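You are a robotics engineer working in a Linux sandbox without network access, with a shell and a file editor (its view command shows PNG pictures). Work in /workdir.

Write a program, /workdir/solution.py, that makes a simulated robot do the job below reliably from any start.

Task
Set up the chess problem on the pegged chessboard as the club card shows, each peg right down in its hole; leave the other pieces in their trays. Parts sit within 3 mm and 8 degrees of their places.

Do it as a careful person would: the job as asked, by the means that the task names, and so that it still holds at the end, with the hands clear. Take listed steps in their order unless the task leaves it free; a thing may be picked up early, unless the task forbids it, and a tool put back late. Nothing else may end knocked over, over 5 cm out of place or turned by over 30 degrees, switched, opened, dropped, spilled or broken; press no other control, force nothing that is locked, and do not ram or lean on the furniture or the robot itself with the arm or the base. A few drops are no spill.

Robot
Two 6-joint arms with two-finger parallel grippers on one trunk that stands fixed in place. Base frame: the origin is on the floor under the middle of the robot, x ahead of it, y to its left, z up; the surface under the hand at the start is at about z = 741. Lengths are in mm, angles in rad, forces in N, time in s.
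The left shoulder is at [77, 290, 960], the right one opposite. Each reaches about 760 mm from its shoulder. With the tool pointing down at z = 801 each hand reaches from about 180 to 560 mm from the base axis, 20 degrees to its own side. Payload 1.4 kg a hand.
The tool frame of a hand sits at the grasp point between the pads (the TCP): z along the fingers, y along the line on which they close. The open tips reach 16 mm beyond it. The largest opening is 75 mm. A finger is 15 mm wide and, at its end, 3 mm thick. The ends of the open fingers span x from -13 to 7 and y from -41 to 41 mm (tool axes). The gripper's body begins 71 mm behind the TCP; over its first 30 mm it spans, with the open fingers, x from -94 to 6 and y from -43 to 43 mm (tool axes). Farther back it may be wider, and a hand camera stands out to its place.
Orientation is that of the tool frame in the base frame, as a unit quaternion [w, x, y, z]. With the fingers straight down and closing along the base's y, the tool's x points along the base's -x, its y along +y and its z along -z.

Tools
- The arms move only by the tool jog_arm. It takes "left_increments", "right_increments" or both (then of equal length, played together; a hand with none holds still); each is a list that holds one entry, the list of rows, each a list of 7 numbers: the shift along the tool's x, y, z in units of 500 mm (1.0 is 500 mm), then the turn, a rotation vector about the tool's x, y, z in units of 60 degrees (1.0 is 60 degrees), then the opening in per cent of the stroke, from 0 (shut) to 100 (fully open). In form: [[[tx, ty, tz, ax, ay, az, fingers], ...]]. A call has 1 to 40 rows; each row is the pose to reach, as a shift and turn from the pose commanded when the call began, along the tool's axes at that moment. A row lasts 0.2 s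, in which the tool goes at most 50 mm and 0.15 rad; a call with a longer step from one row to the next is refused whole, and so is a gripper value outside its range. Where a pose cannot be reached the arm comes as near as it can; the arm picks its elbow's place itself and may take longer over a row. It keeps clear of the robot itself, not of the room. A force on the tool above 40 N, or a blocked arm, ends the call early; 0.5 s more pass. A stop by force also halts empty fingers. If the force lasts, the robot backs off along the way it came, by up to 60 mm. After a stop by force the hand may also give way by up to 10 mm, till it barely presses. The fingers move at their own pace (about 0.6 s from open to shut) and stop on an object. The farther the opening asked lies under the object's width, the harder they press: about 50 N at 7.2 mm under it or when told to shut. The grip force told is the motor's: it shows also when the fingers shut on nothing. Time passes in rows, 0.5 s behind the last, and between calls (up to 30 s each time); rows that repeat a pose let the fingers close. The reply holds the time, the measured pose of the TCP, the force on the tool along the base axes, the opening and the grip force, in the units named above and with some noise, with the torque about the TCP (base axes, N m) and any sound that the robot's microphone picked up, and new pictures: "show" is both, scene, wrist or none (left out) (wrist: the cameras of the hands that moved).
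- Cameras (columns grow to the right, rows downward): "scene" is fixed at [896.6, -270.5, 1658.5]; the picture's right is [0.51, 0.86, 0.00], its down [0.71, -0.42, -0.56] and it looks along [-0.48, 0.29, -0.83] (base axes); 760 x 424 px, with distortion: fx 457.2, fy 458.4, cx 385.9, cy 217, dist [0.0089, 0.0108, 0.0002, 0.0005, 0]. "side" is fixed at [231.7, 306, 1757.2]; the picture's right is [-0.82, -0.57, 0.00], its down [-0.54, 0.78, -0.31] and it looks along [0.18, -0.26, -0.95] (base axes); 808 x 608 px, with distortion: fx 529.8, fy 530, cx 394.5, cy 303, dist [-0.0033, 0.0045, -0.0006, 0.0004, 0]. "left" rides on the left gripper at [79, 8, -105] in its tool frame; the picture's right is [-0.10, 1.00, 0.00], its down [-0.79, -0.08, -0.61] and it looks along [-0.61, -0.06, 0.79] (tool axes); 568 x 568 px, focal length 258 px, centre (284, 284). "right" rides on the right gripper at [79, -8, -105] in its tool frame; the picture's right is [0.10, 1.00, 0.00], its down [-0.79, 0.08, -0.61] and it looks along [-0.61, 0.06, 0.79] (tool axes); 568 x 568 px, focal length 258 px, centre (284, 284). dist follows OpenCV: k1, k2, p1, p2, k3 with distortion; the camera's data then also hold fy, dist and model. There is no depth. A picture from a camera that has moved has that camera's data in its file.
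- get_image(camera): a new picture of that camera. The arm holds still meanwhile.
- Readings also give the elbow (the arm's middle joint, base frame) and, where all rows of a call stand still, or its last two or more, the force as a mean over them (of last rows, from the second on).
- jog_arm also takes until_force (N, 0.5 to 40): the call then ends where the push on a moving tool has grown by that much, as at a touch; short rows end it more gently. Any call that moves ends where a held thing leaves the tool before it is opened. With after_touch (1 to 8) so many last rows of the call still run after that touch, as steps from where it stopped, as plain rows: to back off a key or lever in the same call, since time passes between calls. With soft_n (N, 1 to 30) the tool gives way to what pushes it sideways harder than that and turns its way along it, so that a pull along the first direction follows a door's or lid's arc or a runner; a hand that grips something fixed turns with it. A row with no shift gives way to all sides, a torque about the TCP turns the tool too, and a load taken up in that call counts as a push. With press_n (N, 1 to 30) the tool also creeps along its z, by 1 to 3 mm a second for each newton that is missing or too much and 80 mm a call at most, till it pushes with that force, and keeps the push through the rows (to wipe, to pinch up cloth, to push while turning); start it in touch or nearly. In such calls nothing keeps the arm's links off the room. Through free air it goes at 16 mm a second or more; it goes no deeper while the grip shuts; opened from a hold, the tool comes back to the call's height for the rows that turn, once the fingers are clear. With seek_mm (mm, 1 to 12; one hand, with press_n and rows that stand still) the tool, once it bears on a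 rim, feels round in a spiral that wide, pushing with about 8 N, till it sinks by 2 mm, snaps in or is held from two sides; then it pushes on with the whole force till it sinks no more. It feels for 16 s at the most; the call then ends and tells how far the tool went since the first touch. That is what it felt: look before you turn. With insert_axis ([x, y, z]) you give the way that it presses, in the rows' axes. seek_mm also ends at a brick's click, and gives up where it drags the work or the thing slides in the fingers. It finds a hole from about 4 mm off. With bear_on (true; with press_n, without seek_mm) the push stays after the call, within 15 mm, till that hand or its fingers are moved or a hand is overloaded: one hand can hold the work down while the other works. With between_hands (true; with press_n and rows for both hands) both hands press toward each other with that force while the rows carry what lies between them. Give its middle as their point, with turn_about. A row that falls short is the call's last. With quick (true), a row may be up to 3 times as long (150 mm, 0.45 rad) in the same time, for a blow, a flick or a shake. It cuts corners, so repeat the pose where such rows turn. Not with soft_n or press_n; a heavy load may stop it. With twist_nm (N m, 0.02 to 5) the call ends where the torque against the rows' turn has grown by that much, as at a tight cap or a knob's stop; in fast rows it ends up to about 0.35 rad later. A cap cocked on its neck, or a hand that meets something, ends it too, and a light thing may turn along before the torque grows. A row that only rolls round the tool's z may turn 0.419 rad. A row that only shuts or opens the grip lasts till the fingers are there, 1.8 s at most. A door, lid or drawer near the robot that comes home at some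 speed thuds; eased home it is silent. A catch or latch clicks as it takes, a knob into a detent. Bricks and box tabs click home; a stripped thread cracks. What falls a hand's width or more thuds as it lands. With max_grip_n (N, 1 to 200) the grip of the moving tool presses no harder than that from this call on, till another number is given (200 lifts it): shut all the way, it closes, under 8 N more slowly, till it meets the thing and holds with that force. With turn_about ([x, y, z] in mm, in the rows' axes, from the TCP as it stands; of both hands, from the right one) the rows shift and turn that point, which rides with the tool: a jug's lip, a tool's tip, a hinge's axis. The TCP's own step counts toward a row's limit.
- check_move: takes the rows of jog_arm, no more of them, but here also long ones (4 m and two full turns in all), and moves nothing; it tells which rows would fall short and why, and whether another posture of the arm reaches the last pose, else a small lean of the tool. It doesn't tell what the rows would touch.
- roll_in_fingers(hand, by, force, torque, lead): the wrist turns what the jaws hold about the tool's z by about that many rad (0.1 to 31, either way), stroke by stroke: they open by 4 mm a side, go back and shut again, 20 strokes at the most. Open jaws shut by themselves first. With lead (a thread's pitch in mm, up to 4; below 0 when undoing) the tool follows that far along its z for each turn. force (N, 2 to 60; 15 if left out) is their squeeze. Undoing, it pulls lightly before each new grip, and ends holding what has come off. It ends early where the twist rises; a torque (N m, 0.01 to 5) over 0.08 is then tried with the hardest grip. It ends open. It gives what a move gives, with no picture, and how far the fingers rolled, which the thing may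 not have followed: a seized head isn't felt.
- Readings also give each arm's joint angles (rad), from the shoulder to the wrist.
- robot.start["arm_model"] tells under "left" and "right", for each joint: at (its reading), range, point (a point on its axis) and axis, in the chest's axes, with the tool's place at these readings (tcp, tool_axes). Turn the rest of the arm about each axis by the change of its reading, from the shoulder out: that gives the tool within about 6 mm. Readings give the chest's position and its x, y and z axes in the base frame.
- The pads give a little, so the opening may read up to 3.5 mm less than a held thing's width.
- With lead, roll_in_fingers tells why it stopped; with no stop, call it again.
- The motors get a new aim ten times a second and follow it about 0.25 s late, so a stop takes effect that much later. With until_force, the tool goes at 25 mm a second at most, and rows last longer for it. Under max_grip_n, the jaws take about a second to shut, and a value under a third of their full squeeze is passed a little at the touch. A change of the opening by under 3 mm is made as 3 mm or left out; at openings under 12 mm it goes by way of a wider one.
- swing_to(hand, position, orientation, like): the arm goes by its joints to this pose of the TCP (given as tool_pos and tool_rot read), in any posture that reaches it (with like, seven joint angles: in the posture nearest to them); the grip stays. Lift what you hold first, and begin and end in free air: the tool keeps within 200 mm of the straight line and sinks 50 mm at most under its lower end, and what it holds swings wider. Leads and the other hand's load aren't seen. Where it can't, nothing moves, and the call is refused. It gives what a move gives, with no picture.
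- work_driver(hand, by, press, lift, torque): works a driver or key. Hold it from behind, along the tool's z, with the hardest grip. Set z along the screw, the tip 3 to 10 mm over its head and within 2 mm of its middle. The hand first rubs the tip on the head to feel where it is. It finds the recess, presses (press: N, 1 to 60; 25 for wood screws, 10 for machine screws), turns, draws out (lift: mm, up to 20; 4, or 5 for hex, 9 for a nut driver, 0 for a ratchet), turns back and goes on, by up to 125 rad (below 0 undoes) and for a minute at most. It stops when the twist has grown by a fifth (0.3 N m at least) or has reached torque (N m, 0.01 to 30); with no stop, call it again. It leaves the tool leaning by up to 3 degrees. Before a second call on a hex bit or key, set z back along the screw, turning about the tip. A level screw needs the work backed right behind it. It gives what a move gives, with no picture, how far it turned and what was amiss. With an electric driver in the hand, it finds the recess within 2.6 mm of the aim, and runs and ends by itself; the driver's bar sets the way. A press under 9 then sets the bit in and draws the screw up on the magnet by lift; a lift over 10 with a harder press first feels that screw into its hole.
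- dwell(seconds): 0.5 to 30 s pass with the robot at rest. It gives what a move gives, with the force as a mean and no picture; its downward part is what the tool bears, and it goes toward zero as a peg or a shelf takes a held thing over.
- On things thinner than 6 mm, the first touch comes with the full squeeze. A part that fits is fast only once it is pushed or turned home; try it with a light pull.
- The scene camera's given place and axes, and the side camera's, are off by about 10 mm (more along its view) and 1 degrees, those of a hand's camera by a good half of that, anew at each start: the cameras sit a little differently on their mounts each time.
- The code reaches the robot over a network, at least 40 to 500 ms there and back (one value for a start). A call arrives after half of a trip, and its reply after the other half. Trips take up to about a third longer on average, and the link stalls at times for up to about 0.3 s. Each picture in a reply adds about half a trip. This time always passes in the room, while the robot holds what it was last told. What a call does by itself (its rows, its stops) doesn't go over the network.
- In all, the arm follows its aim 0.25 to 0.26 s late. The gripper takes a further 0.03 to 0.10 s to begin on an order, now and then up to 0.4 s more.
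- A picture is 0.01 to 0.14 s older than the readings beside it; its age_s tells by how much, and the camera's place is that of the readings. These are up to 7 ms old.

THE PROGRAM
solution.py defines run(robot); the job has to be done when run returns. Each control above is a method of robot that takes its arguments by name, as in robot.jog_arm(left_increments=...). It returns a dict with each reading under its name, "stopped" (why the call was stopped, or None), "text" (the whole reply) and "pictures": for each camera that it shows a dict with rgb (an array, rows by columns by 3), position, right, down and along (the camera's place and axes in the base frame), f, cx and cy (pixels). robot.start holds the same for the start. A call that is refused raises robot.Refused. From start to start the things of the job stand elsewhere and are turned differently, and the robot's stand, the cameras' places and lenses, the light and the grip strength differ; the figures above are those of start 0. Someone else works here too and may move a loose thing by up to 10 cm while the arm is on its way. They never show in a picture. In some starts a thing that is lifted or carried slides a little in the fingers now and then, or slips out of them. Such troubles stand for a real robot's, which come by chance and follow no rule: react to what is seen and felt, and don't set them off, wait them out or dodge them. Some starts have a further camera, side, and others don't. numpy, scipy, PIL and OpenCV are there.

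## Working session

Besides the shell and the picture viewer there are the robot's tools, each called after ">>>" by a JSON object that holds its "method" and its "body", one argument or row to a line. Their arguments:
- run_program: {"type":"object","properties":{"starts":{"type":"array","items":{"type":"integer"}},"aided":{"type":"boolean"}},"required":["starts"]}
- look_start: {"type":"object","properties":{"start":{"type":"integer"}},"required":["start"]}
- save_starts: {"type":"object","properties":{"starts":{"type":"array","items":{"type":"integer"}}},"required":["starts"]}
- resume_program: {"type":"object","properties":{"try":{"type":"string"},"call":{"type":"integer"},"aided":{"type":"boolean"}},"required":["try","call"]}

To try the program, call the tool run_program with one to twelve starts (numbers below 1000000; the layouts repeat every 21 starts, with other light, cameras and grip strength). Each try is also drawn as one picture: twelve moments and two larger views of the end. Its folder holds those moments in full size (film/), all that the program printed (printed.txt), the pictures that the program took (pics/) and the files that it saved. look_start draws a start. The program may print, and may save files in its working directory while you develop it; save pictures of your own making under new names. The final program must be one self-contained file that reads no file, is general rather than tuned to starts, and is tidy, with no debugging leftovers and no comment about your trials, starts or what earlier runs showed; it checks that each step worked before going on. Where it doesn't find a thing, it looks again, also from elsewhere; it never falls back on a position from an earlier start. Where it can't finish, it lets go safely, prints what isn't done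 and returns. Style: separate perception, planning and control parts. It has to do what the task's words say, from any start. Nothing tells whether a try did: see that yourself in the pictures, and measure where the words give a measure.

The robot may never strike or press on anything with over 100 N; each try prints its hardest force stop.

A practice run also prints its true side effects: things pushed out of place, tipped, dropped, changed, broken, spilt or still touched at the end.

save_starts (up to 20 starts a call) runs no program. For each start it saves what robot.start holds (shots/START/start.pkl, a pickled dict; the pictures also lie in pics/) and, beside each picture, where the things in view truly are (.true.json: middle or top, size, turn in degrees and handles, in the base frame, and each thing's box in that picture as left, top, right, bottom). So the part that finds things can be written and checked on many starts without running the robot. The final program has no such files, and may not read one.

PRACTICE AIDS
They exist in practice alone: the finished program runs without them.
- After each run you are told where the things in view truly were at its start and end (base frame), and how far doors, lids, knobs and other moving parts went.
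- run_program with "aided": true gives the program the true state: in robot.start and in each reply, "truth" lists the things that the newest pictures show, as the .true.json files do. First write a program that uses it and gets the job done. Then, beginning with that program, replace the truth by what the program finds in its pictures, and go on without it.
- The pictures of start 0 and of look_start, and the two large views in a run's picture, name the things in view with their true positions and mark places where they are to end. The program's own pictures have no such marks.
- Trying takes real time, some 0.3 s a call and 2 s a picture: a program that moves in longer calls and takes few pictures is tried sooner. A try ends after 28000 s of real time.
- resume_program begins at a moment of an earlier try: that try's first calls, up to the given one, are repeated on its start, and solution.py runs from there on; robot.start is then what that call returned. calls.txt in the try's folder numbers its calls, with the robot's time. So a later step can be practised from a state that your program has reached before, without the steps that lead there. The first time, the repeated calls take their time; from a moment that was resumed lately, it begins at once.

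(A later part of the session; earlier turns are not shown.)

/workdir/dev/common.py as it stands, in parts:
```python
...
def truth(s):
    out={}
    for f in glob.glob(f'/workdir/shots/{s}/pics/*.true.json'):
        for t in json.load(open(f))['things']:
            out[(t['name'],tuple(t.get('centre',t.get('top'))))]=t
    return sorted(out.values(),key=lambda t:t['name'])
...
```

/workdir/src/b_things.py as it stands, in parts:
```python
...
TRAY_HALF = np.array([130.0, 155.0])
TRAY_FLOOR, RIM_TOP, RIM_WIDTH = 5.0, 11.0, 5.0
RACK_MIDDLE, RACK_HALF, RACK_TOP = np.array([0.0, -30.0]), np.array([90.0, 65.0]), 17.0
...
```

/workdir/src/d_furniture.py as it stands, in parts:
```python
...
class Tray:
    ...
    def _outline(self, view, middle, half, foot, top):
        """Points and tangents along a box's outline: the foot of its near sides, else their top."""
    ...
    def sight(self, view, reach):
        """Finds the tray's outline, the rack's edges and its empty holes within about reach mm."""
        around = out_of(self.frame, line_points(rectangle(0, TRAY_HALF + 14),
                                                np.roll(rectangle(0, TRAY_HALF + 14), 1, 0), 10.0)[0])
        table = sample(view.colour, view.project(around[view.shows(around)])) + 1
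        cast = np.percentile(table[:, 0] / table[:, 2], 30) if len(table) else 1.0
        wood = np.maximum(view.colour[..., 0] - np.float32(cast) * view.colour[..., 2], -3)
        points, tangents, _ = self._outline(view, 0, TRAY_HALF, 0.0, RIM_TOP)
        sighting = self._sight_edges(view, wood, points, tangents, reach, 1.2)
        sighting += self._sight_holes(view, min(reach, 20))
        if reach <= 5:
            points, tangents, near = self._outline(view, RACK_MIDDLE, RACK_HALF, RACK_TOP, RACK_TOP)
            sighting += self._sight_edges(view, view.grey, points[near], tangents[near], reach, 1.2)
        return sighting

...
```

```bash
cd /workdir && cat src/e_pieces.py src/g_scene.py
```

```text
# ======================================================================================
# Perception: the pieces.
# ======================================================================================

UNKNOWN, CLOTH, WOOD, RACK, SHADE, BORDER, DARK_SQUARE, LIGHT_SQUARE = range(8)
# What speaks for a piece in front of each of these: being brighter, bluer, greener; and a bias.
STANDING_OUT = {
    "white": np.float32([[0, 0, 0, 0], [12, -15, 3, -4.5], [4.5, 12, 14, -1.6], [10, 11, 12, -2.8],
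                         [5.5, 4.5, 3, -2], [6, 2, 3, -3], [8, 8, 10, -3.5], [-3, 0, 0, -0.3]]),
    "black": np.float32([[0, 0, 0, 0], [-11, 2.5, -3, -4], [-8, 12, -2, -5.5], [-11, 12, 0, -4.8],
                         [-5, 15, 0, -2.6], [-6, 12, 0, -3], [-9, 12, 0, -5], [-8, 4, 0, -6.5]])}


def surfaces(view, scene):
    """For each pixel, the number of the face of table, tray or board that it would show if there
    were no pieces; and what each face is made of."""
    height, width = view.rgb.shape[:2]
    rays = view.rays(lattice(np.arange(height), np.arange(width))[:, 1::-1]).astype(np.float32)
    depth = (TABLE - view.eye[2]) / np.minimum(rays[:, 2], -1e-3)
    spot = view.eye + depth[:, None] * rays - scene.board.frame[:3, 3]
    faces = ((np.abs(spot[:, 0] + 100) < 290) & (np.abs(spot[:, 1]) < 560)).astype(np.uint8)
    materials = [UNKNOWN, CLOTH, DARK_SQUARE, LIGHT_SQUARE]
    for frame, boxes in scene.solids():
        eye, ways = into(frame, view.eye), rays @ frame[:3, :3] + 1e-9
        close = np.flatnonzero(np.abs(eye + ways * ((RIM_TOP - eye[2]) / ways[:, 2:])).max(1) < 230)
        for number, (low, high) in enumerate(boxes):
            a, b = ((low - eye) / ways[close]).T, ((high - eye) / ways[close]).T
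            entries = np.minimum(a, b)
            entry = np.maximum(np.maximum(*entries[:2]), entries[2])
            hit = (entry > 0) & (entry < np.minimum(np.maximum(a, b).min(0), depth[close]))
            pixels, side = close[hit], entries[:, hit].argmax(0)
            depth[pixels], faces[pixels] = entry[hit], len(materials) + side
            materials += [SHADE, SHADE, BORDER if len(boxes) == 1 else RACK if number == 1 else WOOD]
            if len(boxes) == 1:
                place = (eye + ways[pixels] * depth[pixels, None])[:, :2] / SQUARE
                square = np.where(norm(place % 1 - 0.5) * SQUARE < HOLE_RADIUS + 1, 0, 2 + np.floor(place).sum(1) % 2)
                faces[pixels] = np.where(np.abs(place).max(1) < 4, square, faces[pixels])
    return faces.reshape(height, width) * view.unmasked, np.array(materials)


def backdrop(view, scene):
    """For each pixel: what lies behind it, and the logarithm of its colour over that thing's."""
    faces, materials = surfaces(view, scene)
    colours = np.log(cv2.GaussianBlur(view.colour, (0, 0), 0.7) + 12)
    contrast = np.zeros_like(colours)
    for face in np.flatnonzero(np.bincount(faces.ravel())[1:]) + 1:
        shown = faces == face
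        contrast[shown] = colours[shown] - np.median(colours[shown][::3], axis=0)
    lighting = cv2.medianBlur(np.clip(128.5 + 150 * contrast[::4, ::4], 0, 255).astype(np.uint8), 35)
    lighting = (cv2.resize(lighting, faces.shape[::-1]).astype(np.float32) - 128) / 150
    return materials[faces], contrast - lighting


def evidence_in(view, scene):
    """For each colour of piece, an image from -1 (no such piece here) to 1 (there is one)."""
    if view.evidence is None:
        materials, contrast = backdrop(view, scene)
        red, green, blue = np.moveaxis(contrast, -1, 0)
        traits = np.dstack([green, blue - red, 2 * green - red - blue, np.ones_like(red)])
        white, black = (np.tanh(np.sum(traits * STANDING_OUT[colour][materials], -1) / 2) for colour in COLOURS)
        view.evidence = {"white": np.minimum(white, -black), "black": black}
    return view.evidence


@dataclass(eq=False)
class Piece:
    colour: str
    shape: Shape
    frame: np.ndarray

    def __str__(self):
        return f"{self.colour} {self.shape.kind}"

    @property
    def axis(self):
        return self.frame[:3, 2]

    @property
    def middle(self):
        return self.at(self.shape.length / 2)

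    def at(self, height):
        return self.frame[:3, 3] + height * self.axis

    def gap(self, points):
        return self.shape.gap(into(self.frame, points))

    def _hulls(self, view):
        corners = out_of(self.frame, self.shape.corners)
        pixels, firsts = view.project(corners).astype(np.float32), self.shape.firsts
        return corners, pixels, [a + cv2.convexHull(pixels[a:b], returnPoints=False)[:, 0]
                                 for a, b in zip(firsts, firsts[1:])]

    def paint(self, view, image, value):
        """Fills the piece's silhouette in an image of the view."""
        _, pixels, hulls = self._hulls(view)
        if into(view.camera, self.middle)[2] > 40:
            for hull in hulls:
                cv2.fillConvexPoly(image, np.round(8 * pixels[hull]).astype(np.int32), value, shift=3)
        return image

    def outline(self, view):
        """Points spread evenly over the piece's outline in a view, and the tangents there."""
        corners, pixels, hulls = self._hulls(view)
        starts, ends = np.concatenate(hulls), np.concatenate([np.roll(hull, -1) for hull in hulls])
        pixels = (pixels - pixels.min(0)) * (250 / max(np.ptp(pixels, axis=0).max(), 1)) + 5
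        ways = pixels[ends] - pixels[starts]
        run = np.r_[0, np.cumsum(norm(ways))]
        share, edge = np.modf(np.interp(np.arange(2, run[-1], 6), run, np.arange(len(run))))
        edge, share = edge.astype(int), share[:, None]
        filled = np.zeros((261, 261), np.uint8)
        for hull in hulls:
            cv2.fillConvexPoly(filled, np.round(8 * pixels[hull]).astype(np.int32), 1, shift=3)
        beside = pixels[starts[edge]] + share * ways[edge] + 3.5 * unit(ways[edge])[:, ::-1] * [1, -1]
        free = filled[tuple(np.round(beside).astype(int).T[::-1])] == 0
        first, last = corners[starts[edge[free]]], corners[ends[edge[free]]]
        return first + share[free] * (last - first), unit(last - first)


class Study:
    """Some views, prepared for finding pieces of one colour among known other pieces."""

    COARSE = ((7, False), (5, False), (4, False), (3, False), (2, True), (2, True))
    FINE = ((3, False), (2, True), (2, True), (2, True))
    GOOD_FIT = 0.5

    def __init__(self, scene, views, colour, others=()):
        self.scene, self.views, self.colour, self.others = scene, list(views), colour, []
        self.free = {view: view.unmasked.copy() for view in views}
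        self.evidence = {view: evidence_in(view, scene)[colour].copy() for view in views}
        for other in others:
            self.exclude(other)

    def exclude(self, piece):
        self.others.append(piece)
        for view in self.views:
            taken = cv2.dilate(piece.paint(view, np.zeros_like(view.unmasked), 1), np.ones((3, 3), np.uint8)) > 0
            self.free[view][taken] = self.evidence[view][taken] = 0

    def views_of(self, point, most=6):
        """The nearest views that show a point."""
        views = [view for view in self.views if sample(self.free[view], view.project(point + 9 * DICE)).mean() > 0.4]
        return sorted(views, key=lambda view: norm(view.eye - point))[:most]

    def _measure(self, piece, view, reach, by_colour):
        """The piece's outline against the picture's edges: rows for its twist, misses, weights."""
        points, tangents = piece.outline(view)
        keep = (sample(self.free[view], view.project(points)) > 0) & ~self.scene.hides(view.eye, points)
        pixels, normals, sensitivity = view.edge_geometry(points[keep], tangents[keep])
        if by_colour:
            miss, rise = find_steps(view.colour, pixels, -normals, reach)
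        else:
            miss, rise = find_steps(self.evidence[view], pixels, -normals, reach)
        return twist_rows(points[keep], sensitivity, piece.middle), -miss, np.clip(rise / (22 if by_colour else 1), 0, 1)

    def fit(self, piece, stages, stiffness=np.zeros((6, 6)), most=6):
        """Moves the piece onto its outline in the views, held back by a stiffness about its middle.
        Returns the share of the outline that lies on edges."""
        views, middle = self.views_of(piece.middle, most), pose(origin=UP * piece.shape.length / 2)
        expected, agreement = piece.frame @ middle, 0.0
        for reach, by_colour in stages if views else ():
            rows, miss, strength = map(np.concatenate, zip(*(self._measure(piece, view, reach, by_colour)
                                                             for view in views)))
            weight = strength / (1 + (3 * miss / reach)**2)
            damping = np.diag([0.3] * 3 + [100.0] * 3)
            damping[3:, 3:] += 1e7 * piece.shape.round * np.outer(piece.axis, piece.axis)
            step = np.linalg.solve(rows.T @ (rows * weight[:, None]) + damping + stiffness,
                                   rows.T @ (weight * miss) + stiffness @ twist_between(piece.frame @ middle, expected))
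            piece.frame = twisted(piece.frame @ middle, step) @ inverse(middle)
            agreement = np.sum(strength * np.exp(-miss**2)) / (len(miss) + 10)
        return agreement

    def covered(self, piece, views):
        """How much evidence the piece's silhouette covers in a view, in square millimetres."""
        return np.mean([np.sum(self.evidence[view][piece.paint(view, np.zeros_like(view.unmasked), 1) > 0])
                        * into(view.camera, piece.middle)[2]**3 / norm(piece.middle - view.eye) / view.focal**2
                        for view in views])

    def _fused(self, points, views, blur):
        """The mean evidence at points in space."""
        total, count = np.zeros((2, len(points)), np.float32)
        for view in views:
            pixels = view.project(points)
            total += sample(cv2.GaussianBlur(self.evidence[view], (0, 0), blur), pixels)
            count += sample(self.free[view], pixels)
        return total / np.maximum(count + 0.3, min(len(views), 3))

    def _guesses(self, seed, shapes, views):
        """For each shape, the few poses with the axis through a seed that fill the evidence best."""
        span, heights = np.arange(-64, 65, 2.0), np.arange(-8, 90, 2.0)
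        cells = lattice(seed[0] + span, seed[1] + span, TABLE + heights)
        volume = self._fused(cells, views, 1.0) - 0.2
        volume[self.scene.ground_gap(cells) < -1] = -1.5
        volume = volume.reshape(len(span), len(span), -1)
        heading, lean = np.vstack([[0, 0], lattice(np.arange(0, 360, 10), [68, 81, 94, 106, 118])[:, :2]]).T * DEG
        turns = about(UP, heading) @ about(EY, lean)
        for shape in shapes:
            heights = np.arange(11, shape.length - 4, 3.0)[:, None, None]
            frames = pose(turns, seed - heights * turns[:, :, 2]).reshape(-1, 4, 4)
            spots = (carried(frames, shape.filling[::41]) - cells[0]) / 2
            scores = ndimage.map_coordinates(volume, np.moveaxis(spots, -1, 0), order=0, cval=-1.5).mean(1)
            for _ in range(3):
                frame = frames[scores.argmax()]
                scores[frames[:, :3, 2] @ frame[:3, 2] > 0.6] = -np.inf
                for roll in [0.0] if shape.round else np.arange(30, 360, 60) * DEG:
                    yield Piece(self.colour, shape, frame @ pose(about(UP, roll)))
                if scores.max() < -0.05:
                    break

    def can_be(self, piece):
        """Whether the piece rests on something and runs through nothing."""
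        points = np.vstack([piece.shape.corners, piece.shape.filling[::7]])
        body = out_of(piece.frame, points)
        gaps = np.min([self.scene.ground_gap(body)] + [other.gap(body) for other in self.others], axis=0)
        return gaps.min() < 3.5 and gaps[points[:, 2] > PEG_LENGTH].min() > -3.5

    def best_at(self, seed, shapes):
        """The piece that best explains the evidence round a seed point, or None."""
        views, ranked = self.views_of(seed), []
        for piece in self._guesses(seed, shapes, views) if len(views) > 1 else ():
            ranked.append((self.fit(piece, self.COARSE, most=4) * self.covered(piece, views[:4]), piece))
        best, most = None, 40.0
        for _, piece in sorted(ranked, key=lambda entry: -entry[0])[:4]:
            agreement = self.fit(piece, self.COARSE[2:] + self.FINE[2:])
            score = agreement * self.covered(piece, views)
            if agreement > self.GOOD_FIT and score > most and self.can_be(piece):
                best, most = piece, score
        return best

    def search(self, spots, shapes, patience=4):
        """All pieces of the shapes that stand or lie over some spots of the table."""
        seeds = (level(spots)[:, None] + np.outer(TABLE + np.arange(7, 42, 3), UP)).reshape(-1, 3)
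        seeds = seeds[self.scene.ground_gap(seeds) > 4]
        seeds, found = seeds[self._fused(seeds, self.views, 3.5) > 0.15], []
        while patience and len(seeds):
            scores = self._fused(seeds, self.views, 3.5) + self._fused(seeds, self.views, 6.0)
            if scores.max() < 0.3:
                break
            piece = self.best_at(seeds[scores.argmax()], shapes)
            if piece is None:
                seeds, patience = seeds[norm(seeds - seeds[scores.argmax()]) > 12], patience - 1
            else:
                found.append(piece)
                self.exclude(piece)
                seeds = seeds[piece.gap(seeds) > 4]
        return found
# ======================================================================================
# Perception: all that is known of the table.
# ======================================================================================

class Eye:
    """A hand's camera: turns its pictures into views and learns where the hand truly is."""

    def __init__(self, hand, picture, reading):
        axes = rotation(turn_of(np.array([picture[name] for name in ("right", "down", "along")]).T))
        self.hand, self.mount = hand, inverse(reading) @ pose(axes, picture["position"])
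        self.errors = ArmErrors(hand)

    def view(self, picture, reading, opening):
        return View(picture, self.hand, reading, opening, self.errors.true_pose(reading), self.mount)

    def locate(self, view, landmarks):
        """Corrects the view's pose by landmarks and learns from it; tells if that worked."""
        found = register(view, landmarks, self.errors.doubt(view.reading))
        view.located = found is not None
        if view.located:
            self.errors.learn(view.reading, *found)
        return view.located

    def locate_afresh(self, view, board):
        """The same by a search for the board, however far off the view's pose is."""
        seen = Board.search(view)[0]
        if seen is not None:
            view.tool = board.frame @ inverse(seen) @ view.tool
        return seen is not None and self.locate(view, [board])


class Scene:
    def __init__(self):
        self.board, self.card, self.trays, self.pieces = None, None, [], []

    def landmarks_near(self, point):
        """The two nearest of board and trays."""
        landmarks = self.trays + [self.board] * (self.board is not None)
        return sorted(landmarks, key=lambda landmark: norm(level(landmark.frame[:3, 3] - point)))[:2]

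    def solids(self):
        """The frames of board and trays, each with the boxes that it is made of."""
        boards = [(self.board.frame, [BOARD_BOX])] if self.board else []
        return boards + [(tray.frame, TRAY_BOXES) for tray in self.trays]

    def ground_gap(self, points):
        """How far points lie from the table, the board and the trays; below zero inside them."""
        gap = points[..., 2] - TABLE
        for frame, boxes in self.solids():
            local = into(frame, points)
            near = np.abs(local).max(-1) < 200
            local, least = local[near], gap[near]
            for low, high in boxes:
                beyond = np.maximum(low - local, local - high)
                beyond[:, 2] = local[:, 2] - high[2]
                least = np.minimum(least, norm(np.maximum(beyond, 0)) + np.minimum(beyond.max(-1), 0))
            gap[near] = least
        return gap

    def hides(self, eye, points):
        """Which points lie behind or in the board or a tray."""
        hidden = np.zeros(len(points), bool)
        for frame, boxes in self.solids():
            local = into(frame, points)
            if len(points) and np.abs(local[0]).max() < 230:
                low, high = np.swapaxes(boxes, 0, 1)[:, :, None]
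                hidden |= behind_box(into(frame, eye), local, low + 0.4, high - 0.4).any(0)
        return hidden
```

```bash
cd /workdir && cat src/h_clearance.py src/i_paths.py src/k_arm.py src/l_job.py
```

```text
# ======================================================================================
# Planning: room for the hand. Bodies are lists of balls (x, y, z, radius).
# ======================================================================================

def finger_balls():
    """The wedge of the finger on the tool's +y side, with its pad at y = 0."""
    balls = [[x, y, 16, 0] for x in (-4.9, 6.3) for y in (0, 2.7)]
    for z in (14.5, 11, 7, 2.8, -3, -10, -18, -27, -37, -48, -60):
        back = np.interp(z, [-57, -38, 2.8, 16], [-92, -55, -17.6, -4.9])
        radius = np.interp(z, [-55, -11, 16], [25, 7.3, 2.7]) / 2
        first, last = back + 1.35 * radius, 6.3 - radius
        balls += [[x, radius, z, radius] for x in np.linspace(first, last, 2 + int((last - first) / (3 + radius)))]
    return np.array(balls)


FINGER = finger_balls()
PALM = np.vstack([np.c_[lattice([-78, -55, -32, -10], [-48, -24, 0, 24, 48], [-86]), np.full(20, 18)],
                  [[-44, 0, z, 38] for z in (-115, -140, -170)],
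                  [[x, 7, -120, 12] for x in (10, 30, 50, 68)], [[86, 7, -114, 19]]])
FAR = 60.0


def hand_balls(hand, opening):
    finger = FINGER + [0, opening / 2, 0, 0]
    return np.vstack([finger, finger * [1, -1, 1, 1], PALM * [1, SIDE[hand], 1, 1]])


def link_middles(hand, tools):
    """The middles of balls of LINK_RADIUS along the arm, from its shoulder to its wrist."""
    places = arm_chain(hand, joints_for(hand, tools)[0])[0][..., 1:5, :]
    shares = np.arange(1, 5)[:, None, None] / 4
    middles = places[..., None, :-1, :] * (1 - shares) + places[..., None, 1:, :] * shares
    return middles.reshape(tools.shape[:-2] + (-1, 3))


class Room:
    """The free space for one arm, as the scene and the other arm leave it."""

    LINK_RADIUS = 45.0
    BESIDE_TRAYS = 270.0

    def __init__(self, scene, hand, other_tool=None, ignore=None):
        self.scene, self.hand, self.other = scene, hand, None
        self.pieces = [piece for piece in scene.pieces if piece is not ignore and piece.frame is not None]
        if other_tool is not None:
            palm, links = hand_balls(OTHER[hand], FULL_OPENING)[::-3], link_middles(OTHER[hand], other_tool)
            self.other = np.vstack([np.c_[carried(other_tool, palm), palm[:, 3] + 15],
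                                    np.c_[links, np.full(len(links), self.LINK_RADIUS)]])

    def wall_gap(self, points):
        """How far points stay from the card, the other arm and whatever stands beside the trays."""
        gap = np.full(points.shape[:-1], 1e3)
        if self.scene.board is not None:
            local = points - self.scene.board.frame[:3, 3]
            gap = np.maximum((165 - local[..., 0]) * 0.88 + local[..., 2] * 0.48, np.abs(local[..., 1]) - 290)
        if len(self.scene.trays) == 2:
            right, left = sorted(tray.frame[1, 3] for tray in self.scene.trays)
            gap = np.minimum(gap, self.BESIDE_TRAYS + np.minimum(points[..., 1] - right, left - points[..., 1]))
        if self.other is not None:
            apart = cdist(points.reshape(-1, 3), self.other[:, :3]) - self.other[:, 3]
            gap = np.minimum(gap, apart.min(-1).reshape(gap.shape))
        return gap

    def piece_gap(self, points):
        gap = np.full(points.shape[:-1], 1e3)
        low = points[..., 2] < TABLE + 85 + FAR
        points, least = points[low], gap[low]
        for piece in self.pieces:
            least = np.minimum(least, piece.gap(points))
        gap[low] = least
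        return gap

    def gaps(self, tools, balls):
        """For tool poses: how far a body on the tool stays from the ground, and from all else."""
        points = carried(tools, balls)
        links = link_middles(self.hand, tools)[..., 1::3, :]
        rest = (np.minimum(self.piece_gap(points), self.wall_gap(points)) - balls[:, 3]).min(-1)
        return ((self.scene.ground_gap(points) - balls[:, 3]).min(-1),
                np.minimum(rest, self.wall_gap(links).min(-1) - self.LINK_RADIUS))

    def gap(self, tools, balls):
        return np.minimum(*self.gaps(tools, balls))
# ======================================================================================
# Planning: ways and viewpoints.
# ======================================================================================

def straight(start, end, step, turn=0.12):
    """Poses along the straight way to the end, at most a step (mm) and a turn apart."""
    twist = twist_between(start, end)
    count = int(max(norm(twist[:3]) / step, norm(twist[3:]) / turn)) + 1
    return twisted(start, np.arange(1, count + 1)[:, None] / count * twist)


def plan_way(room, errors, start, end, balls, margin):
    """True tool poses from start to end: by the joints, and only as high as it takes to clear
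    everything by the margin. None if there is no such way."""
    first, last = (joints_for(room.hand, errors.reading_for(tool))[0] for tool in (start, end))
    count = 2 + int(max(norm(end[:3, 3] - start[:3, 3]) / 12, np.abs(last - first).max() / 0.05))
    way = errors.true_pose(tool_at(room.hand, np.linspace(first, last, count)))
    way[0], way[-1] = start, end
    lifts, blocked = np.zeros(count), np.ones(count, bool)
    while blocked.any():
        if lifts.max() > 200:
            return None
        lacking = margin - room.gap(shifted(way, np.outer(lifts, UP))[blocked], balls)
        lifts[blocked] += np.where(lacking > 0, np.clip(lacking, 3, 20), 0)
        blocked[blocked] = lacking > 0
    apart = np.abs(np.subtract.outer(np.arange(count), np.arange(count)))
    way = shifted(way, np.outer((lifts - 5 * np.maximum(apart - 1, 0)).max(1), UP))
    if joints_for(room.hand, errors.reading_for(way[1:]))[1].min() < 0:
        return None
    return np.concatenate([way, end[None]])


def parked(hand):
    return pose(facing(0.0), [290, 300 * SIDE[hand], TABLE + 200])


def overviews(hand):
    """Tool poses high over the table, from the hand's own side inward; then further ones."""
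    return [mirrored(hand, pose(facing(heading * DEG, tilt * DEG), [x, y, TABLE + height]))
            for x, y, height, heading, tilt in (
                (420, 310, 280, 10, 18), (425, 200, 280, -8, 18), (430, 100, 265, -22, 22), (450, 0, 230, -40, 30),
                (500, 60, 180, -30, 25), (520, 180, 230, 0, 25), (480, 300, 250, -20, 22), (360, 180, 250, 0, 8))]


def viewpoints(room, eye, target, distance, balls):
    """Reachable, free tool poses from which the camera sees a target clear of the fingers."""
    radial = bearing(target - shoulder(room.hand))
    heading, tilt, pitch = lattice(np.arange(-120, 121, 15), np.arange(-30, 56, 10), [8, 22]).T * DEG
    axes = facing(radial + heading, tilt)
    rays = facing(radial + heading, tilt + pitch)[:, :, 2]
    tools = pose(axes, target - distance * rays - axes @ eye.mount[:3, 3])
    tools = tools[joints_for(room.hand, eye.errors.reading_for(tools))[1] > 15]
    return tools[room.gap(tools, balls) > 25]


def best_viewpoint(room, eye, target, distance, balls, heading, elevation, near):
    """Of the viewpoints, the one that looks most nearly along a heading and down by an elevation
    and is soon reached from the pose `near`; from farther off if need be."""
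    for extra in (0, 30, 60, 100, 160):
        tools = viewpoints(room, eye, target, distance + extra, balls)
        if len(tools):
            rays = target - (tools @ eye.mount)[:, :3, 3]
            effort = np.abs(joints_for(room.hand, tools)[0] - joints_for(room.hand, near)[0]).max(1)
            return tools[np.argmin(angle_between(rays, facing(heading, np.pi / 2 - elevation)[:, 2]) + 0.08 * effort)]
    return None
# ======================================================================================
# Control: one arm.
# ======================================================================================

class Setback(Exception):
    """A step didn't work; the scene has to be looked at again."""


class Arm:
    """Moves a hand to true poses, closing the loop on its readings, and takes its pictures."""

    def __init__(self, robot, hand):
        self.robot, self.hand = robot, hand
        self._take_in(robot.start)
        self.command, self.aim = self.reading, FULL_OPENING
        picture = (robot.start if hand in robot.start["pictures"] else robot.get_image(camera=hand))["pictures"][hand]
        self.eye = Eye(hand, picture, self.reading)

    def _take_in(self, reply):
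        joints = np.delete(np.array(reply[f"{self.hand}_joint angles"], float), 2)
        self.reading = pose(tool_at(self.hand, joints)[:3, :3], reply[f"{self.hand}_tool_pos"])
        self.opening = float(reply[f"{self.hand}_grip_width"])
        self.force = np.array(reply.get(f"{self.hand}_mean force", reply[f"{self.hand}_contact_force"]), float)

    @property
    def tool(self):
        return self.eye.errors.true_pose(self.reading)

    def _play(self, commands, **options):
        """Runs through commanded poses, a row each; returns the last reply."""
        for begin in range(0, len(commands), 40):
            steps = inverse(self.command) @ np.array(commands[begin:begin + 40])
            rows = np.c_[steps[:, :3, 3] / 500, turn_of(steps) / (60 * DEG),
                         np.full(len(steps), np.clip(100 * self.aim / FULL_OPENING, 0, 100))]
            try:
                reply = self.robot.jog_arm(**{f"{self.hand}_increments": [rows.tolist()]}, **options)
            except self.robot.Refused as refusal:
                raise Setback(f"the {self.hand} arm refused a move: {refusal}") from None
            self._take_in(reply)
            self.command = self.command @ steps[-1]
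            if reply["stopped"] or norm(self.command[:3, 3] - self.reading[:3, 3]) > 40:
                self.command = self.reading
                raise Setback(f"the {self.hand} arm stopped short: {reply['stopped']}")
        return reply

    def follow(self, tools, step=30.0):
        """Goes through true tool poses, at most a step (mm) a row."""
        fine = [self.command]
        for reading in self.eye.errors.reading_for(np.array(tools)):
            fine.extend(straight(fine[-1], reading, step / 5, 0.025))
        commands = [self.command]
        for here, following in zip(fine, fine[1:]):
            twist = twist_between(commands[-1], following)
            if norm(twist[:3]) > step or norm(twist[3:]) > 0.125:
                commands.append(here)
        self._play(commands[1:] + fine[-1:] * 2)

    def nudge(self, shift, step=3.0):
        """Shifts the commanded pose."""
        commands = list(straight(self.command, shifted(self.command, shift), step))
        self._play(commands + commands[-1:])

    def settle(self, place, point=(0, 0, 0), tolerance=(0.7, 0.7, 1.5), tries=4):
        """Brings a point of the tool to a true place against sag and friction; returns the miss."""
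        miss = place - out_of(self.tool, point)
        for _ in range(tries):
            if norm(miss / tolerance) < 1:
                break
            self.nudge(0.8 * miss)
            miss = place - out_of(self.tool, point)
        return miss

    def set_fingers(self, opening, **options):
        self.aim = opening
        self._play([self.command] * 3, **options)

    def look(self):
        reply = self.robot.get_image(camera=self.hand)
        return self.eye.view(reply["pictures"][self.hand], self.reading, self.opening)
# ======================================================================================
# Control: looking around.
# ======================================================================================

class Crew:
    """Both arms in their scene: moves them through free air and has them look at things."""

    def __init__(self, robot):
        self.scene = Scene()
        self.arms = {hand: Arm(robot, hand) for hand in HANDS}

    def room(self, hand, ignore=None):
        return Room(self.scene, hand, self.arms[OTHER[hand]].tool, ignore)

    def travel(self, hand, tool, margin=20.0, load=None):
        arm = self.arms[hand]
        balls = hand_balls(hand, arm.opening)
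        if load is not None:
            balls = np.vstack([balls, load])
        way = plan_way(self.room(hand), arm.eye.errors, arm.tool, tool, balls, margin)
        if way is None:
            raise Setback(f"there is no free way for the {hand} arm")
        arm.follow(way)

    def park(self, hand):
        if norm(self.arms[hand].tool[:3, 3] - parked(hand)[:3, 3]) > 50:
            self.travel(hand, parked(hand))

    def look(self, hand, point):
        """A new view whose pose is corrected by the landmarks near a point."""
        view = self.arms[hand].look()
        self.arms[hand].eye.locate(view, self.scene.landmarks_near(point))
        return view

    def look_at(self, hand, target, distance, turn, elevation):
        """A view of a target, from a direction turned aside from the arm's own."""
        arm = self.arms[hand]
        tool = best_viewpoint(self.room(hand), arm.eye, target, distance, hand_balls(hand, arm.opening),
                              bearing(target - shoulder(hand)) + turn, elevation, arm.tool)
        if tool is None:
            raise Setback(f"the {hand} arm has no place to look from")
        self.travel(hand, tool)
        return self.look(hand, target)

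    def _get_bearings(self, hand):
        """Looks over the table till the camera's mount and the board are found."""
        arm, views = self.arms[hand], []
        self.park(OTHER[hand])
        for tool in overviews(hand):
            self.travel(hand, tool)
            views.append(arm.look())
            mount = measure_mount(views) if len(views) >= 4 else None
            if mount is None:
                continue
            arm.eye.mount = mount
            for view in views:
                view.mount = mount
            seen = [frame for frame in (Board.search(view)[0] for view in views) if frame is not None]
            if len(seen) >= 2:
                self.scene.board = self.scene.board or Board(set_level(seen[-1]))
                return [view for view in views if arm.eye.locate_afresh(view, self.scene.board)]
        raise Setback(f"the {hand} camera doesn't find the board")

    def find_furniture(self):
        self.scene.board, self.scene.trays = None, []
        views = [view for hand in HANDS for view in self._get_bearings(hand)]
        self.scene.trays = Tray.search(views, self.scene.board)
        if len(self.scene.trays) < 2:
            raise Setback("a tray isn't found")

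    def survey(self, tray):
        hand = min(HANDS, key=lambda hand: norm(tray.frame[:3, 3] - shoulder(hand)))
        self.park(OTHER[hand])
        corners = out_of(tray.frame, rectangle(np.array([0, -15]), np.array([50, 55]), RACK_TOP))
        return [self.look_at(hand, corner, 275, turn * DEG, 60 * DEG)
                for turn, round_trip in ((-40, corners), (40, corners[::-1])) for corner in round_trip]
```

```bash
cd /workdir/dev && cat hook.py e4.py lib.py common.py fake.py t3.py p7.py
```

```text
# ---- development hooks ----
import pickle as _pk, time as _time, traceback as _tb
np.set_printoptions(precision=1, suppress=True, linewidth=200)
_LOG = None; _TXT = None; TRUTH = {}; _N = [0]; _PENDING = []
def note(*a):
    print(f'[{_N[0]}]', *a, file=_TXT, flush=True)
def record(kind, **d):
    _pk.dump(dict(kind=kind, call=_N[0], **d), _LOG); _LOG.flush()
def flush_views():
    while _PENDING:
        v = _PENDING.pop(0)
        record('view', n=v.n, rgb=v.rgb, f=v.focal, hand=v.hand, reading=v.reading, opening=v.opening, tool=v.tool, mount=v.mount,
               located=v.located, tag=v.tag, truth=v.truth)
class Proxy:
    def __init__(s, robot):
        global _LOG, _TXT
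        _LOG = open('log.pk', 'wb'); _TXT = open('notes.txt', 'w'); _N[0] = 0; TRUTH.clear(); del _PENDING[:]
        s.r = robot; s.start = robot.start; s.Refused = robot.Refused; s.seen(robot.start); s.last = robot.start
    def seen(s, r):
        for t in r.get('truth') or []:
            k = t['name']
            if k == 'black pegged pawn':
                both = [u for u in r['truth'] if u['name'] == k]
                ks = [k + '0', k + '1']
                d = [norm(np.subtract(TRUTH[x]['centre'], t['centre'])) if x in TRUTH else 15 for x in ks]
                k = ks[[u is t for u in both].index(True)] if len(both) == 2 else ks[int(np.argmin(d))]
            TRUTH[k] = dict(t, call=_N[0])
    def __getattr__(s, name):
        def call(**kw):
            if len(_PENDING) > 12: flush_views()
            r = getattr(s.r, name)(**kw); _N[0] += 1; s.seen(r); s.last = r
            record('call', name=name, kw=kw, reply={k: v for k, v in r.items() if k != 'pictures'})
            return r
        return call
TAG = ['']
_look = Arm.look
def _look2(s):
    v = _look(s); v.n = _N[0]; v.tag = TAG[0]; v.truth = s.robot.last.get('truth'); _PENDING.append(v); return v
Arm.look = _look2
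def true_frame(t):
    return pose(about(UP, t['yaw'] * DEG), [*t['centre'][:2], t['foot_top_z'][0]])
def to_world(scene, centre):
    "truth point -> my world, through the nearest landmark"
    names = [n for n in ('pegged chessboard', 'white chessmen tray', 'black chessmen tray') if n in TRUTH]
    n = min(names, key=lambda n: norm(np.subtract(TRUTH[n]['centre'], centre)))
    F = scene.board.frame if 'board' in n else sorted(scene.trays, key=lambda t: t.frame[1, 3])['white' in n].frame
    return out_of(F @ inverse(true_frame(TRUTH[n])), centre)
def run(robot):
    robot=Proxy(robot);c=Crew(robot);t0=_time.process_time()
    try:
        TAG[0]='over';c.find_furniture();flush_views();S=c.scene
        record('scene',board=S.board.frame,trays=[t.frame for t in S.trays])
        W=S.board.frame@inverse(true_frame(TRUTH['pegged chessboard']))
        for t,n in zip(sorted(S.trays,key=lambda t:t.frame[1,3]),('black','white')):
            print(twist_between(W@true_frame(TRUTH[n+' chessmen tray']),t.frame)*[1,1,1,57,57,57],end=' ')
        for t,n in zip(sorted(S.trays,key=lambda t:t.frame[1,3]),('black','white')):
            TAG[0]='survey '+n;V=c.survey(t);print(sum(v.landmark is t for v in V),end=' ');h=V[0].hand
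            for k,u in list(TRUTH.items()):
                if k.startswith(n+' pegged') and (u['tilt']>30 or 'knight' in k or 'bishop' in k):
                    p=to_world(S,u['centre']);TAG[0]=k
                    for turn in (-45,45): c.look_at(h,p+UP*(TABLE+25-p[2]),200,turn*DEG,(65 if u['tilt']>30 else 50)*DEG)
            TAG[0]='card';b=S.board.frame[:3,3]
            c.travel(h,pose(facing(-SIDE[h]*10*DEG,58*DEG),[b[0]+15,b[1]+SIDE[h]*25,TABLE+265]));c.look(h,b)
        print(robot.last['time'],_time.process_time()-t0,[k for k in robot.last])
    except Exception: print(_tb.format_exc()[-600:])
    flush_views();record('truth',truth=TRUTH)
import glob,pickle,time,sys,os
for _f in sorted(glob.glob('/workdir/src/[a-z]_*.py')): exec(compile(open(_f).read(),_f,'exec'))
from common import load,truth,save,grid
np.set_printoptions(precision=2,suppress=True,linewidth=200)
def rd(l,h):
    T=tool_at(h,np.delete(np.array(l[h+'_joint angles'],float),2));T[:3,3]=l[h+'_tool_pos'];return T
def mkview(l,h,mount=None,err=None):
    p=l['pictures'][h];T=rd(l,h)
    if mount is None: mount=inverse(T)@pose(rotation(turn_of(np.array([p['right'],p['down'],p['along']]).T)),p['position'])
    return View(p,h,T,l[h+'_grip_width'],T if err is None else err.true_pose(T),mount)
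def records(run):
    out=[]
    with open(f'/workdir/runs/{run}/log.pk','rb') as f:
        while True:
            try: out.append(pickle.load(f))
            except (EOFError,pickle.UnpicklingError): return out
def views_of(R):
    V=[]
    for r in R:
        if r['kind']=='view':
            v=View(dict(rgb=r['rgb'],f=r['f'],cx=r['rgb'].shape[1]/2,cy=r['rgb'].shape[0]/2),r['hand'],r['reading'],r['opening'],r['tool'],r['mount'])
            if 'centre' in r:v.centre=r['centre']
            v.tag=r['tag'];v.n=r['n'];v.located=r['located'];v.truth=r['truth'];V.append(v)
    return V
def scene_of(R):
    r=[r for r in R if r['kind']=='scene'][0];S=Scene();S.board=Board(r['board']);S.trays=sorted([Tray(f) for f in r['trays']],key=lambda t:t.frame[1,3]);return S
def true_frame(t): return pose(about(UP, t['yaw'] * DEG), [*t['centre'][:2], t['foot_top_z'][0]])
def furniture_truth(R):
    T={}
    for r in R:
        for t in (r.get('reply') or {}).get('truth') or []:
            if 'chessboard' in t['name'] or 'chessmen' in t['name']:T.setdefault(t['name'],t)
    return T
def to_world(scene,T,centre):
    names = [n for n in ('pegged chessboard', 'white chessmen tray', 'black chessmen tray') if n in T]
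    n = min(names, key=lambda n: norm(np.subtract(T[n]['centre'], centre)))
    F = scene.board.frame if 'board' in n else scene.trays['white' in n].frame
    return out_of(F @ inverse(true_frame(T[n])), centre)
def gam(im,g=.7): return (255*(np.clip(im,0,255)/255)**g).astype('u1')
def crop(v,c,pieces=(),half=45,size=200,ev=None):
    u=v.project(c);h=half*v.focal/max(into(v.camera,c)[2],30);z=size/2/h;M=np.array([[z,0,size/2-z*u[0]],[0,z,size/2-z*u[1]]])
    src=gam(v.rgb) if ev is None else np.dstack([(127+127*v.evidence[ev]).astype('u1')]*3)
    im=cv2.warpAffine(src,M,(size,size),flags=cv2.INTER_CUBIC)
    for p in pieces:
        for a in v.project(p.outline(v)[0])*z+M[:,2]:cv2.circle(im,tuple(a.round().astype(int).tolist()),0,(0,255,0) if ev is None else (255,0,0),-1)
    return im
import json,pickle,glob,numpy as np,cv2
def load(s): return pickle.load(open(f'/workdir/shots/{s}/start.pkl','rb'))
def truth(s):
    out={}
    for f in glob.glob(f'/workdir/shots/{s}/pics/*.true.json'):
        for t in json.load(open(f))['things']:
            out[(t['name'],tuple(t.get('centre',t.get('top'))))]=t
    return sorted(out.values(),key=lambda t:t['name'])
def save(name,rgb): cv2.imwrite('/workdir/v/'+name,np.ascontiguousarray(rgb[...,::-1]) if rgb.ndim==3 else rgb)
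def grid(ims,n,size=None):
    if size is None: size=(max(i.shape[1] for i in ims),max(i.shape[0] for i in ims))
    ims=[cv2.resize(i,size) for i in ims]
    while len(ims)%n: ims.append(np.zeros_like(ims[0]))
    return np.vstack([np.hstack(ims[i:i+n]) for i in range(0,len(ims),n)])
def proj(p,X):
    X=np.asarray(X,float); d=X-np.array(p['position'])
    x=d@np.array(p['right']);y=d@np.array(p['down']);z=d@np.array(p['along'])
    x=x/z;y=y/z
    if 'dist' in p:
        k1,k2,p1,p2,k3=p['dist'];r=x*x+y*y;g=1+k1*r+k2*r*r+k3*r**3
        x,y=x*g+2*p1*x*y+p2*(r+2*x*x),y*g+p1*(r+2*y*y)+2*p2*x*y
    return np.stack([p['cx']+p['f']*x,p['cy']+p.get('fy',p['f'])*y],-1)
def ortho(p,x0,x1,y0,y1,z,res):
    xs=np.arange(x1,x0,-res);ys=np.arange(y1,y0,-res)
    X=np.stack(list(np.meshgrid(xs,ys,indexing='ij'))+[np.full((len(xs),len(ys)),z)],-1)
    uv=proj(p,X).astype(np.float32)
    return cv2.remap(p['rgb'],uv[...,0],uv[...,1],cv2.INTER_CUBIC)
"kinematic dry run with no pictures"
from lib import *
S=Scene();st=load(0)
class R:
    start=st;Refused=RuntimeError
arms={h:Arm(R,h) for h in HANDS}
for h in HANDS:
    print(joints_for(h,np.array(overviews(h)+[parked(h)]))[1])
    print(len(plan_way(Room(S,h,arms[OTHER[h]].tool),arms[h].eye.errors,arms[h].tool,parked(h),hand_balls(h,75),20)))
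S.board=Board(pose(about(UP,-97*DEG),[575,14,741]));S.trays=[Tray(pose(about(UP,-96*DEG),p)) for p in ([595,361,741],[530,-276,741])]
for h,tray in zip(HANDS,S.trays):
    T=arms[h].tool;room=Room(S,h,parked(OTHER[h]));t=time.time()
    for turn in (-40,40):
      for c in out_of(tray.frame, rectangle(np.array([0, -15]), np.array([70, 85]), RACK_TOP)):
        U=best_viewpoint(room,arms[h].eye,c,250,hand_balls(h,75),bearing(c-shoulder(h))+turn*DEG,58*DEG,T)
        w=plan_way(room,arms[h].eye.errors,T,U,hand_balls(h,75),20);print(U[:3,3],U[:3,2],None if w is None else len(w));T=U
    print(time.time()-t)
from lib import *
import json
out={}
for run in sys.argv[1:]:
    R=records(run);S=scene_of(R);E={};o=[];t0=time.time();V=views_of(R);M0={};stale=[]
    J=[f for f in sorted(glob.glob(f'../runs/{run}/pics/*.json')) if '/000_' not in f and 'true' not in f];assert len(J)==len(V)
    for v,f in zip(V,J):
        j=json.load(open(f));m=into(v.reading,j['position']);stale.append(norm(m-M0.setdefault(v.hand,m)))
        if v.hand not in E:E[v.hand]=e=Eye.__new__(Eye);e.hand=v.hand;e.errors=ArmErrors(v.hand)
        e=E[v.hand];old=v.tool
        if v.tag=='over':v.tool=v.reading;e.locate_afresh(v,S.board);continue
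        if v.tag=='card':continue
        v.tool=T=e.errors.true_pose(v.reading);D=e.errors.doubt(v.reading);LM=S.landmarks_near(out_of(T,[0,0,60]));ok=e.locate(v,LM);d=twist_between(T,v.tool)
        q=LM[0].sight(v,2).agreeing(v).mean()
        o.append('X' if not ok else f"{norm(d[:3]):.0f}/{np.sqrt(d@np.linalg.solve(D,d)):.0f}"+(f'!{q:.2f}' if q<.8 else ''))
    print(run,round((time.time()-t0)/len(V),2),'stale',round(max(stale),1),*o)
    for h,e in E.items():out[run,h]=(np.array(e.errors.readings),np.array(e.errors.errors),np.array(e.errors.noises)-np.diag(ArmErrors.PLAY))
pickle.dump(out,open('t3.pkl','wb'))
from lib import *
def compare(P,T,S,F,col):
    o=[];used=set()
    for k,t in T.items():
        if not k.startswith(col+' pegged'):continue
        c=to_world(S,F,t['centre']);p=min(P,key=lambda p:norm(p.middle-c)) if P else None
        if p is None or norm(p.middle-c)>20:o.append('MISSED '+k);continue
        used.add(p);e=norm(p.middle-c);a=np.degrees(np.arccos(p.axis[2]))-t['tilt']
        o.append(f"{p.shape.kind[:2]} {e:.1f} {a:.0f}"+('' if p.shape.kind in k and e<3 and abs(a)<4 else ' BAD '+k))
    return ', '.join(o+['EXTRA '+str(p)+str(p.middle) for p in P if p not in used])
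if __name__=='__main__':
  for run in sys.argv[1:]:
    R=records(run);S=scene_of(R);F=furniture_truth(R);T=R[-1]['truth'];V=views_of(R)
    for tray,col in zip(S.trays,('black','white')):
        W=[v for v in V if v.located and v.tag=='survey '+col]
        if not W:continue
        t0=time.time();spots=out_of(tray.frame,lattice(np.arange(-215,216,3),np.arange(-230,165,3)));P=[]
        for c in (col,[c for c in COLOURS if c!=col][0]):P+=Study(S,W,c,P).search(spots,SHAPES.values())
        print(run,col,f'{time.time()-t0:.0f}s',compare(P,T,S,F,col),flush=True)
```

```bash
cd /workdir && python - <<'P'
import re
def sub(f,a,b):
    s=open(f).read();assert a in s,(f,a);open(f,'w').write(s.replace(a,b))
sub('src/b_things.py','5.0, 11.0, 5.0','5.0, 9.0, 4.0')
sub('src/d_furniture.py','self._outline(view, 0, TRAY_HALF, 0.0, RIM_TOP)','self._outline(view, 0, TRAY_HALF, 3.0, RIM_TOP)')
sub('src/d_furniture.py','RACK_HALF, RACK_TOP, RACK_TOP)','RACK_HALF, RACK_TOP - 0.4, RACK_TOP)')
P
cd dev; export OMP_NUM_THREADS=1 OPENBLAS_NUM_THREADS=1; python t3.py 007_start{0,7,13,5,12,19,9}; cat ../runs/007_start0/pics/010*.json | head -50; ls ../runs/007_start0 ../runs/007_start0/pics | head -30
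```

```text
007_start0 0.1 stale 0.7 3/1 4/2 3/1 3/1 3/2 3/2!0.79 2/1 1/1 3/2 2/1 1/1 2/3 11/3 2/2 8/3 10/5 6/3 9/5 2/1 3/2 9/3 1/1 3/4 7/8 4/3 6/5 6/6 3/2
007_start7 0.09 stale 1.1 2/1 3/2 3/1 2/2 2/1 2/2 1/1 1/1 4/3 2/2 3/3 3/3 3/2 4/4!0.71 4/2 2/2 3/1 1/2 1/1 2/2 1/1 1/1 1/3 2/2 1/1 1/1 1/1 1/1 1/1 1/2 0/1 1/1
007_start13 0.1 stale 0.9 4/2 5/3 6/2 2/2 4/2 4/3 2/1 3/2 3/3 2/2 3/1 2/2 2/1 1/1 8/2 4/3 12/4 7/3!0.74 6/2 1/0 1/1 1/1 2/3 0/2 1/2 1/2 3/2 1/1 2/2 1/2 2/2!0.75 1/2
007_start5 0.1 stale 0.9 1/1 1/1 3/1 2/2 3/1 2/1 1/1 1/1 1/1 2/2 3/1 1/1 1/2 2/3
007_start12 0.09 stale 1.1 4/2 4/2 4/1 2/2 2/1 2/1 3/1 1/1 3/3 2/3 2/2 5/6 3/1 1/2 1/1 2/3
007_start19 0.13 stale 1.2 4/2 2/1 4/1 3/3 2/1 1/1 1/1 1/1 4/3 2/2 3/2 4/5 5/2 3/2 1/2 2/3
007_start9 0.11 stale 0.9 3/1 2/2 2/1 2/1 2/1 1/1 1/1 1/1 1/2 1/1 1/1 1/1!0.77 1/1 2/3
../runs/007_start0:
calls.txt
film
film.png
log.pk
notes.txt
pics
printed.txt
solution.py

../runs/007_start0/pics:
000_left.json
000_left.png
000_right.json
000_right.png
000_scene.json
000_scene.png
000_side.json
000_side.png
004_left.json
004_left.png
006_left.json
006_left.png
008_left.json
008_left.png
011_left.json
011_left.png
015_right.json
015_right.png
017_right.jsoncat: '../runs/007_start0/pics/010*.json': No such file or directory
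```

View /workdir/start0/pics/000_scene.png

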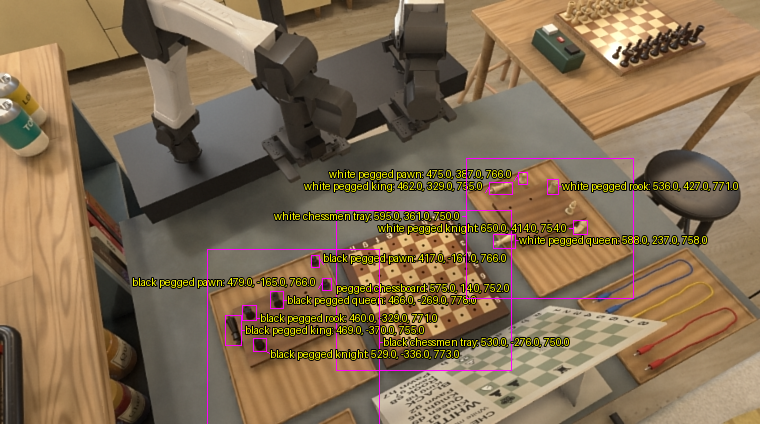

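```bash
cd /workdir/dev; cat ../runs/007_start0/pics/004_left.json; echo; python - <<'P'
from common import *
print(truth(0)[2])
for s in range(21):
    T=truth(s);b=[t for t in T if 'chessboard' in t['name']][0]
    print(s,'B',[int(x) for x in b['centre'][:2]],int(b['yaw']),'|',' '.join(f"{t['name'][0]}{t['name'].split()[-1][:2]}({t['centre'][0]:.0f},{t['centre'][1]:.0f},{t['centre'][2]-b['foot_top_z'][0]:.0f};{t['tilt']:.0f})" for t in T if ' pegged ' in t['name'] and t['name'] not in ('white pegged rook','white pegged bishop','black pegged queen','black pegged knight')))
P
```

```text
{"position": [331.9, 365.8, 1099.4], "right": [0.0003, 0.9995, 0.0328], "down": [0.5685, -0.0272, 0.8222], "along": [0.8226, 0.0184, -0.5683], "f": 257.8, "cx": 284.0, "cy": 284.0, "age_s": 0.115}
{'name': 'black pegged knight', 'centre': [529.0, -336.0, 773.0], 'size': [19.0, 19.0, 49.0], 'yaw': -96.0, 'tilt': 0, 'foot_top_z': [748.0, 797.0], 'box': [0, 355, 22, 378]}
0 B [575, 14] -97 | bki(469,-370,14;93) bpa(417,-161,25;0) bpa(479,-165,25;0) bro(460,-329,30;0) wki(462,329,14;93) wkn(650,414,13;97) wpa(475,387,25;0) wqu(588,237,17;85)
1 B [560, 30] -90 | bki(649,-324,13;93) bpa(479,-411,24;0) bpa(505,-193,24;0) bro(492,-358,30;0) wki(387,292,16;86) wkn(588,371,12;97) wpa(402,398,24;0) wqu(479,219,16;97)
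2 B [521, 187] -84 | bki(542,-225,13;93) bpa(440,-62,24;0) bpa(607,-73,24;0) bro(434,-13,16;79) wki(449,652,14;110) wkn(502,419,18;71) wpa(388,486,24;0) wqu(599,501,14;92)
3 B [540, 72] 9 | bki(661,-283,13;93) bpa(461,-345,24;0) bpa(633,-184,24;0) bro(508,-354,14;92) wki(462,387,41;0) wkn(586,301,12;97) wpa(405,427,24;0) wqu(578,348,14;92)
4 B [518, 131] -167 | bki(571,-181,42;0) bpa(435,-302,25;0) bpa(640,-168,25;0) bro(473,-295,17;82) wki(397,465,14;93) wkn(508,355,13;97) wpa(406,383,25;0) wqu(608,388,14;92)
5 B [567, 154] 173 | bki(632,-170,13;93) bpa(442,-250,25;0) bpa(562,-282,25;0) bro(468,-99,14;92) wki(456,514,16;86) wkn(638,532,19;68) wpa(487,460,25;0) wqu(668,445,14;92)
6 B [539, 88] -90 | bki(613,-230,14;93) bpa(410,-125,25;0) bpa(525,-349,25;0) bro(437,-339,14;92) wki(510,412,42;0) wkn(533,306,13;97) wpa(475,499,25;0) wqu(667,303,14;92)
7 B [572, 12] -84 | bki(691,-198,13;93) bpa(469,-231,24;0) bpa(548,-421,24;0) bro(477,-418,16;80) wki(422,384,14;92) wkn(519,218,16;107) wpa(428,297,13;100) wqu(630,328,14;92)
8 B [562, 47] -83 | bki(677,-224,13;93) bpa(430,-370,24;0) bpa(523,-358,24;0) bro(470,-428,9;92) wki(477,445,13;93) wkn(638,368,12;97) wpa(472,375,24;0) wqu(548,282,13;92)
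9 B [565, 155] -86 | bki(648,-150,13;93) bpa(451,-88,24;0) bpa(619,-100,24;0) bro(445,-300,14;92) wki(467,460,41;0) wkn(549,601,15;116) wpa(407,380,13;100) wqu(478,354,14;92)
10 B [565, 89] -84 | bki(653,-241,13;93) bpa(509,-136,24;0) bpa(642,-351,24;0) bro(487,-195,14;92) wki(482,389,41;0) wkn(615,326,12;97) wpa(436,440,24;0) wqu(557,335,37;0)
11 B [541, 151] -94 | bki(551,-32,15;108) bpa(436,-98,25;0) bpa(557,-282,25;0) bro(490,-281,14;92) wki(396,526,17;85) wkn(638,421,13;97) wpa(402,480,25;0) wqu(538,410,37;0)
12 B [561, 154] -79 | bki(701,-191,13;93) bpa(488,-65,25;0) bpa(586,-335,8;100) bro(554,-284,17;78) wki(441,609,14;110) wkn(612,417,13;97) wpa(407,480,13;100) wqu(605,507,14;92)
13 B [563, -57] -102 | bki(630,-448,13;93) bpa(447,-500,24;0) bpa(539,-507,24;0) bro(409,-477,16;80) wki(465,182,13;92) wkn(558,140,12;97) wpa(471,270,13;100) wqu(694,179,14;92)
14 B [559, 34] -86 | bki(556,-412,16;109) bpa(503,-221,27;0) bpa(519,-401,25;0) bro(513,-340,30;0) wki(455,357,42;0) wkn(602,344,13;97) wpa(404,351,25;0) wqu(607,420,14;92)
15 B [541, 74] -92 | bki(532,-382,15;110) bpa(459,-135,25;0) bpa(547,-129,16;84) bro(451,-343,15;92) wki(393,416,17;86) wkn(573,473,13;97) wpa(390,336,14;100) wqu(475,272,16;87)
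16 B [574, 77] -89 | bki(532,-154,14;93) bpa(430,-345,25;0) bpa(563,-435,8;100) bro(465,-153,14;92) wki(406,472,14;93) wkn(605,356,13;97) wpa(435,370,25;0) wqu(521,278,14;92)
17 B [526, 165] -78 | bki(625,-216,16;86) bpa(442,-85,24;0) bpa(629,-73,24;0) bro(463,-256,14;92) wki(394,460,13;93) wkn(584,480,12;97) wpa(397,530,24;0) wqu(566,556,14;92)
18 B [577, 71] -99 | bki(531,-127,16;73) bpa(437,-361,24;0) bpa(582,-372,24;0) bro(497,-317,30;0) wki(536,382,41;0) wkn(663,410,12;97) wpa(467,316,13;100) wqu(565,266,14;92)
19 B [585, 133] -94 | bki(547,-293,13;93) bpa(494,-74,25;0) bpa(535,-23,8;100) bro(426,-311,18;94) wki(468,423,13;93) wkn(669,493,13;97) wpa(457,475,13;100) wqu(558,341,14;92)
20 B [583, -7] -87 | bki(656,-251,13;93) bpa(455,-198,24;0) bpa(568,-419,24;0) bro(501,-378,30;0) wki(445,340,13;93) wkn(628,242,12;97) wpa(448,246,24;0) wqu(541,181,13;77)
```

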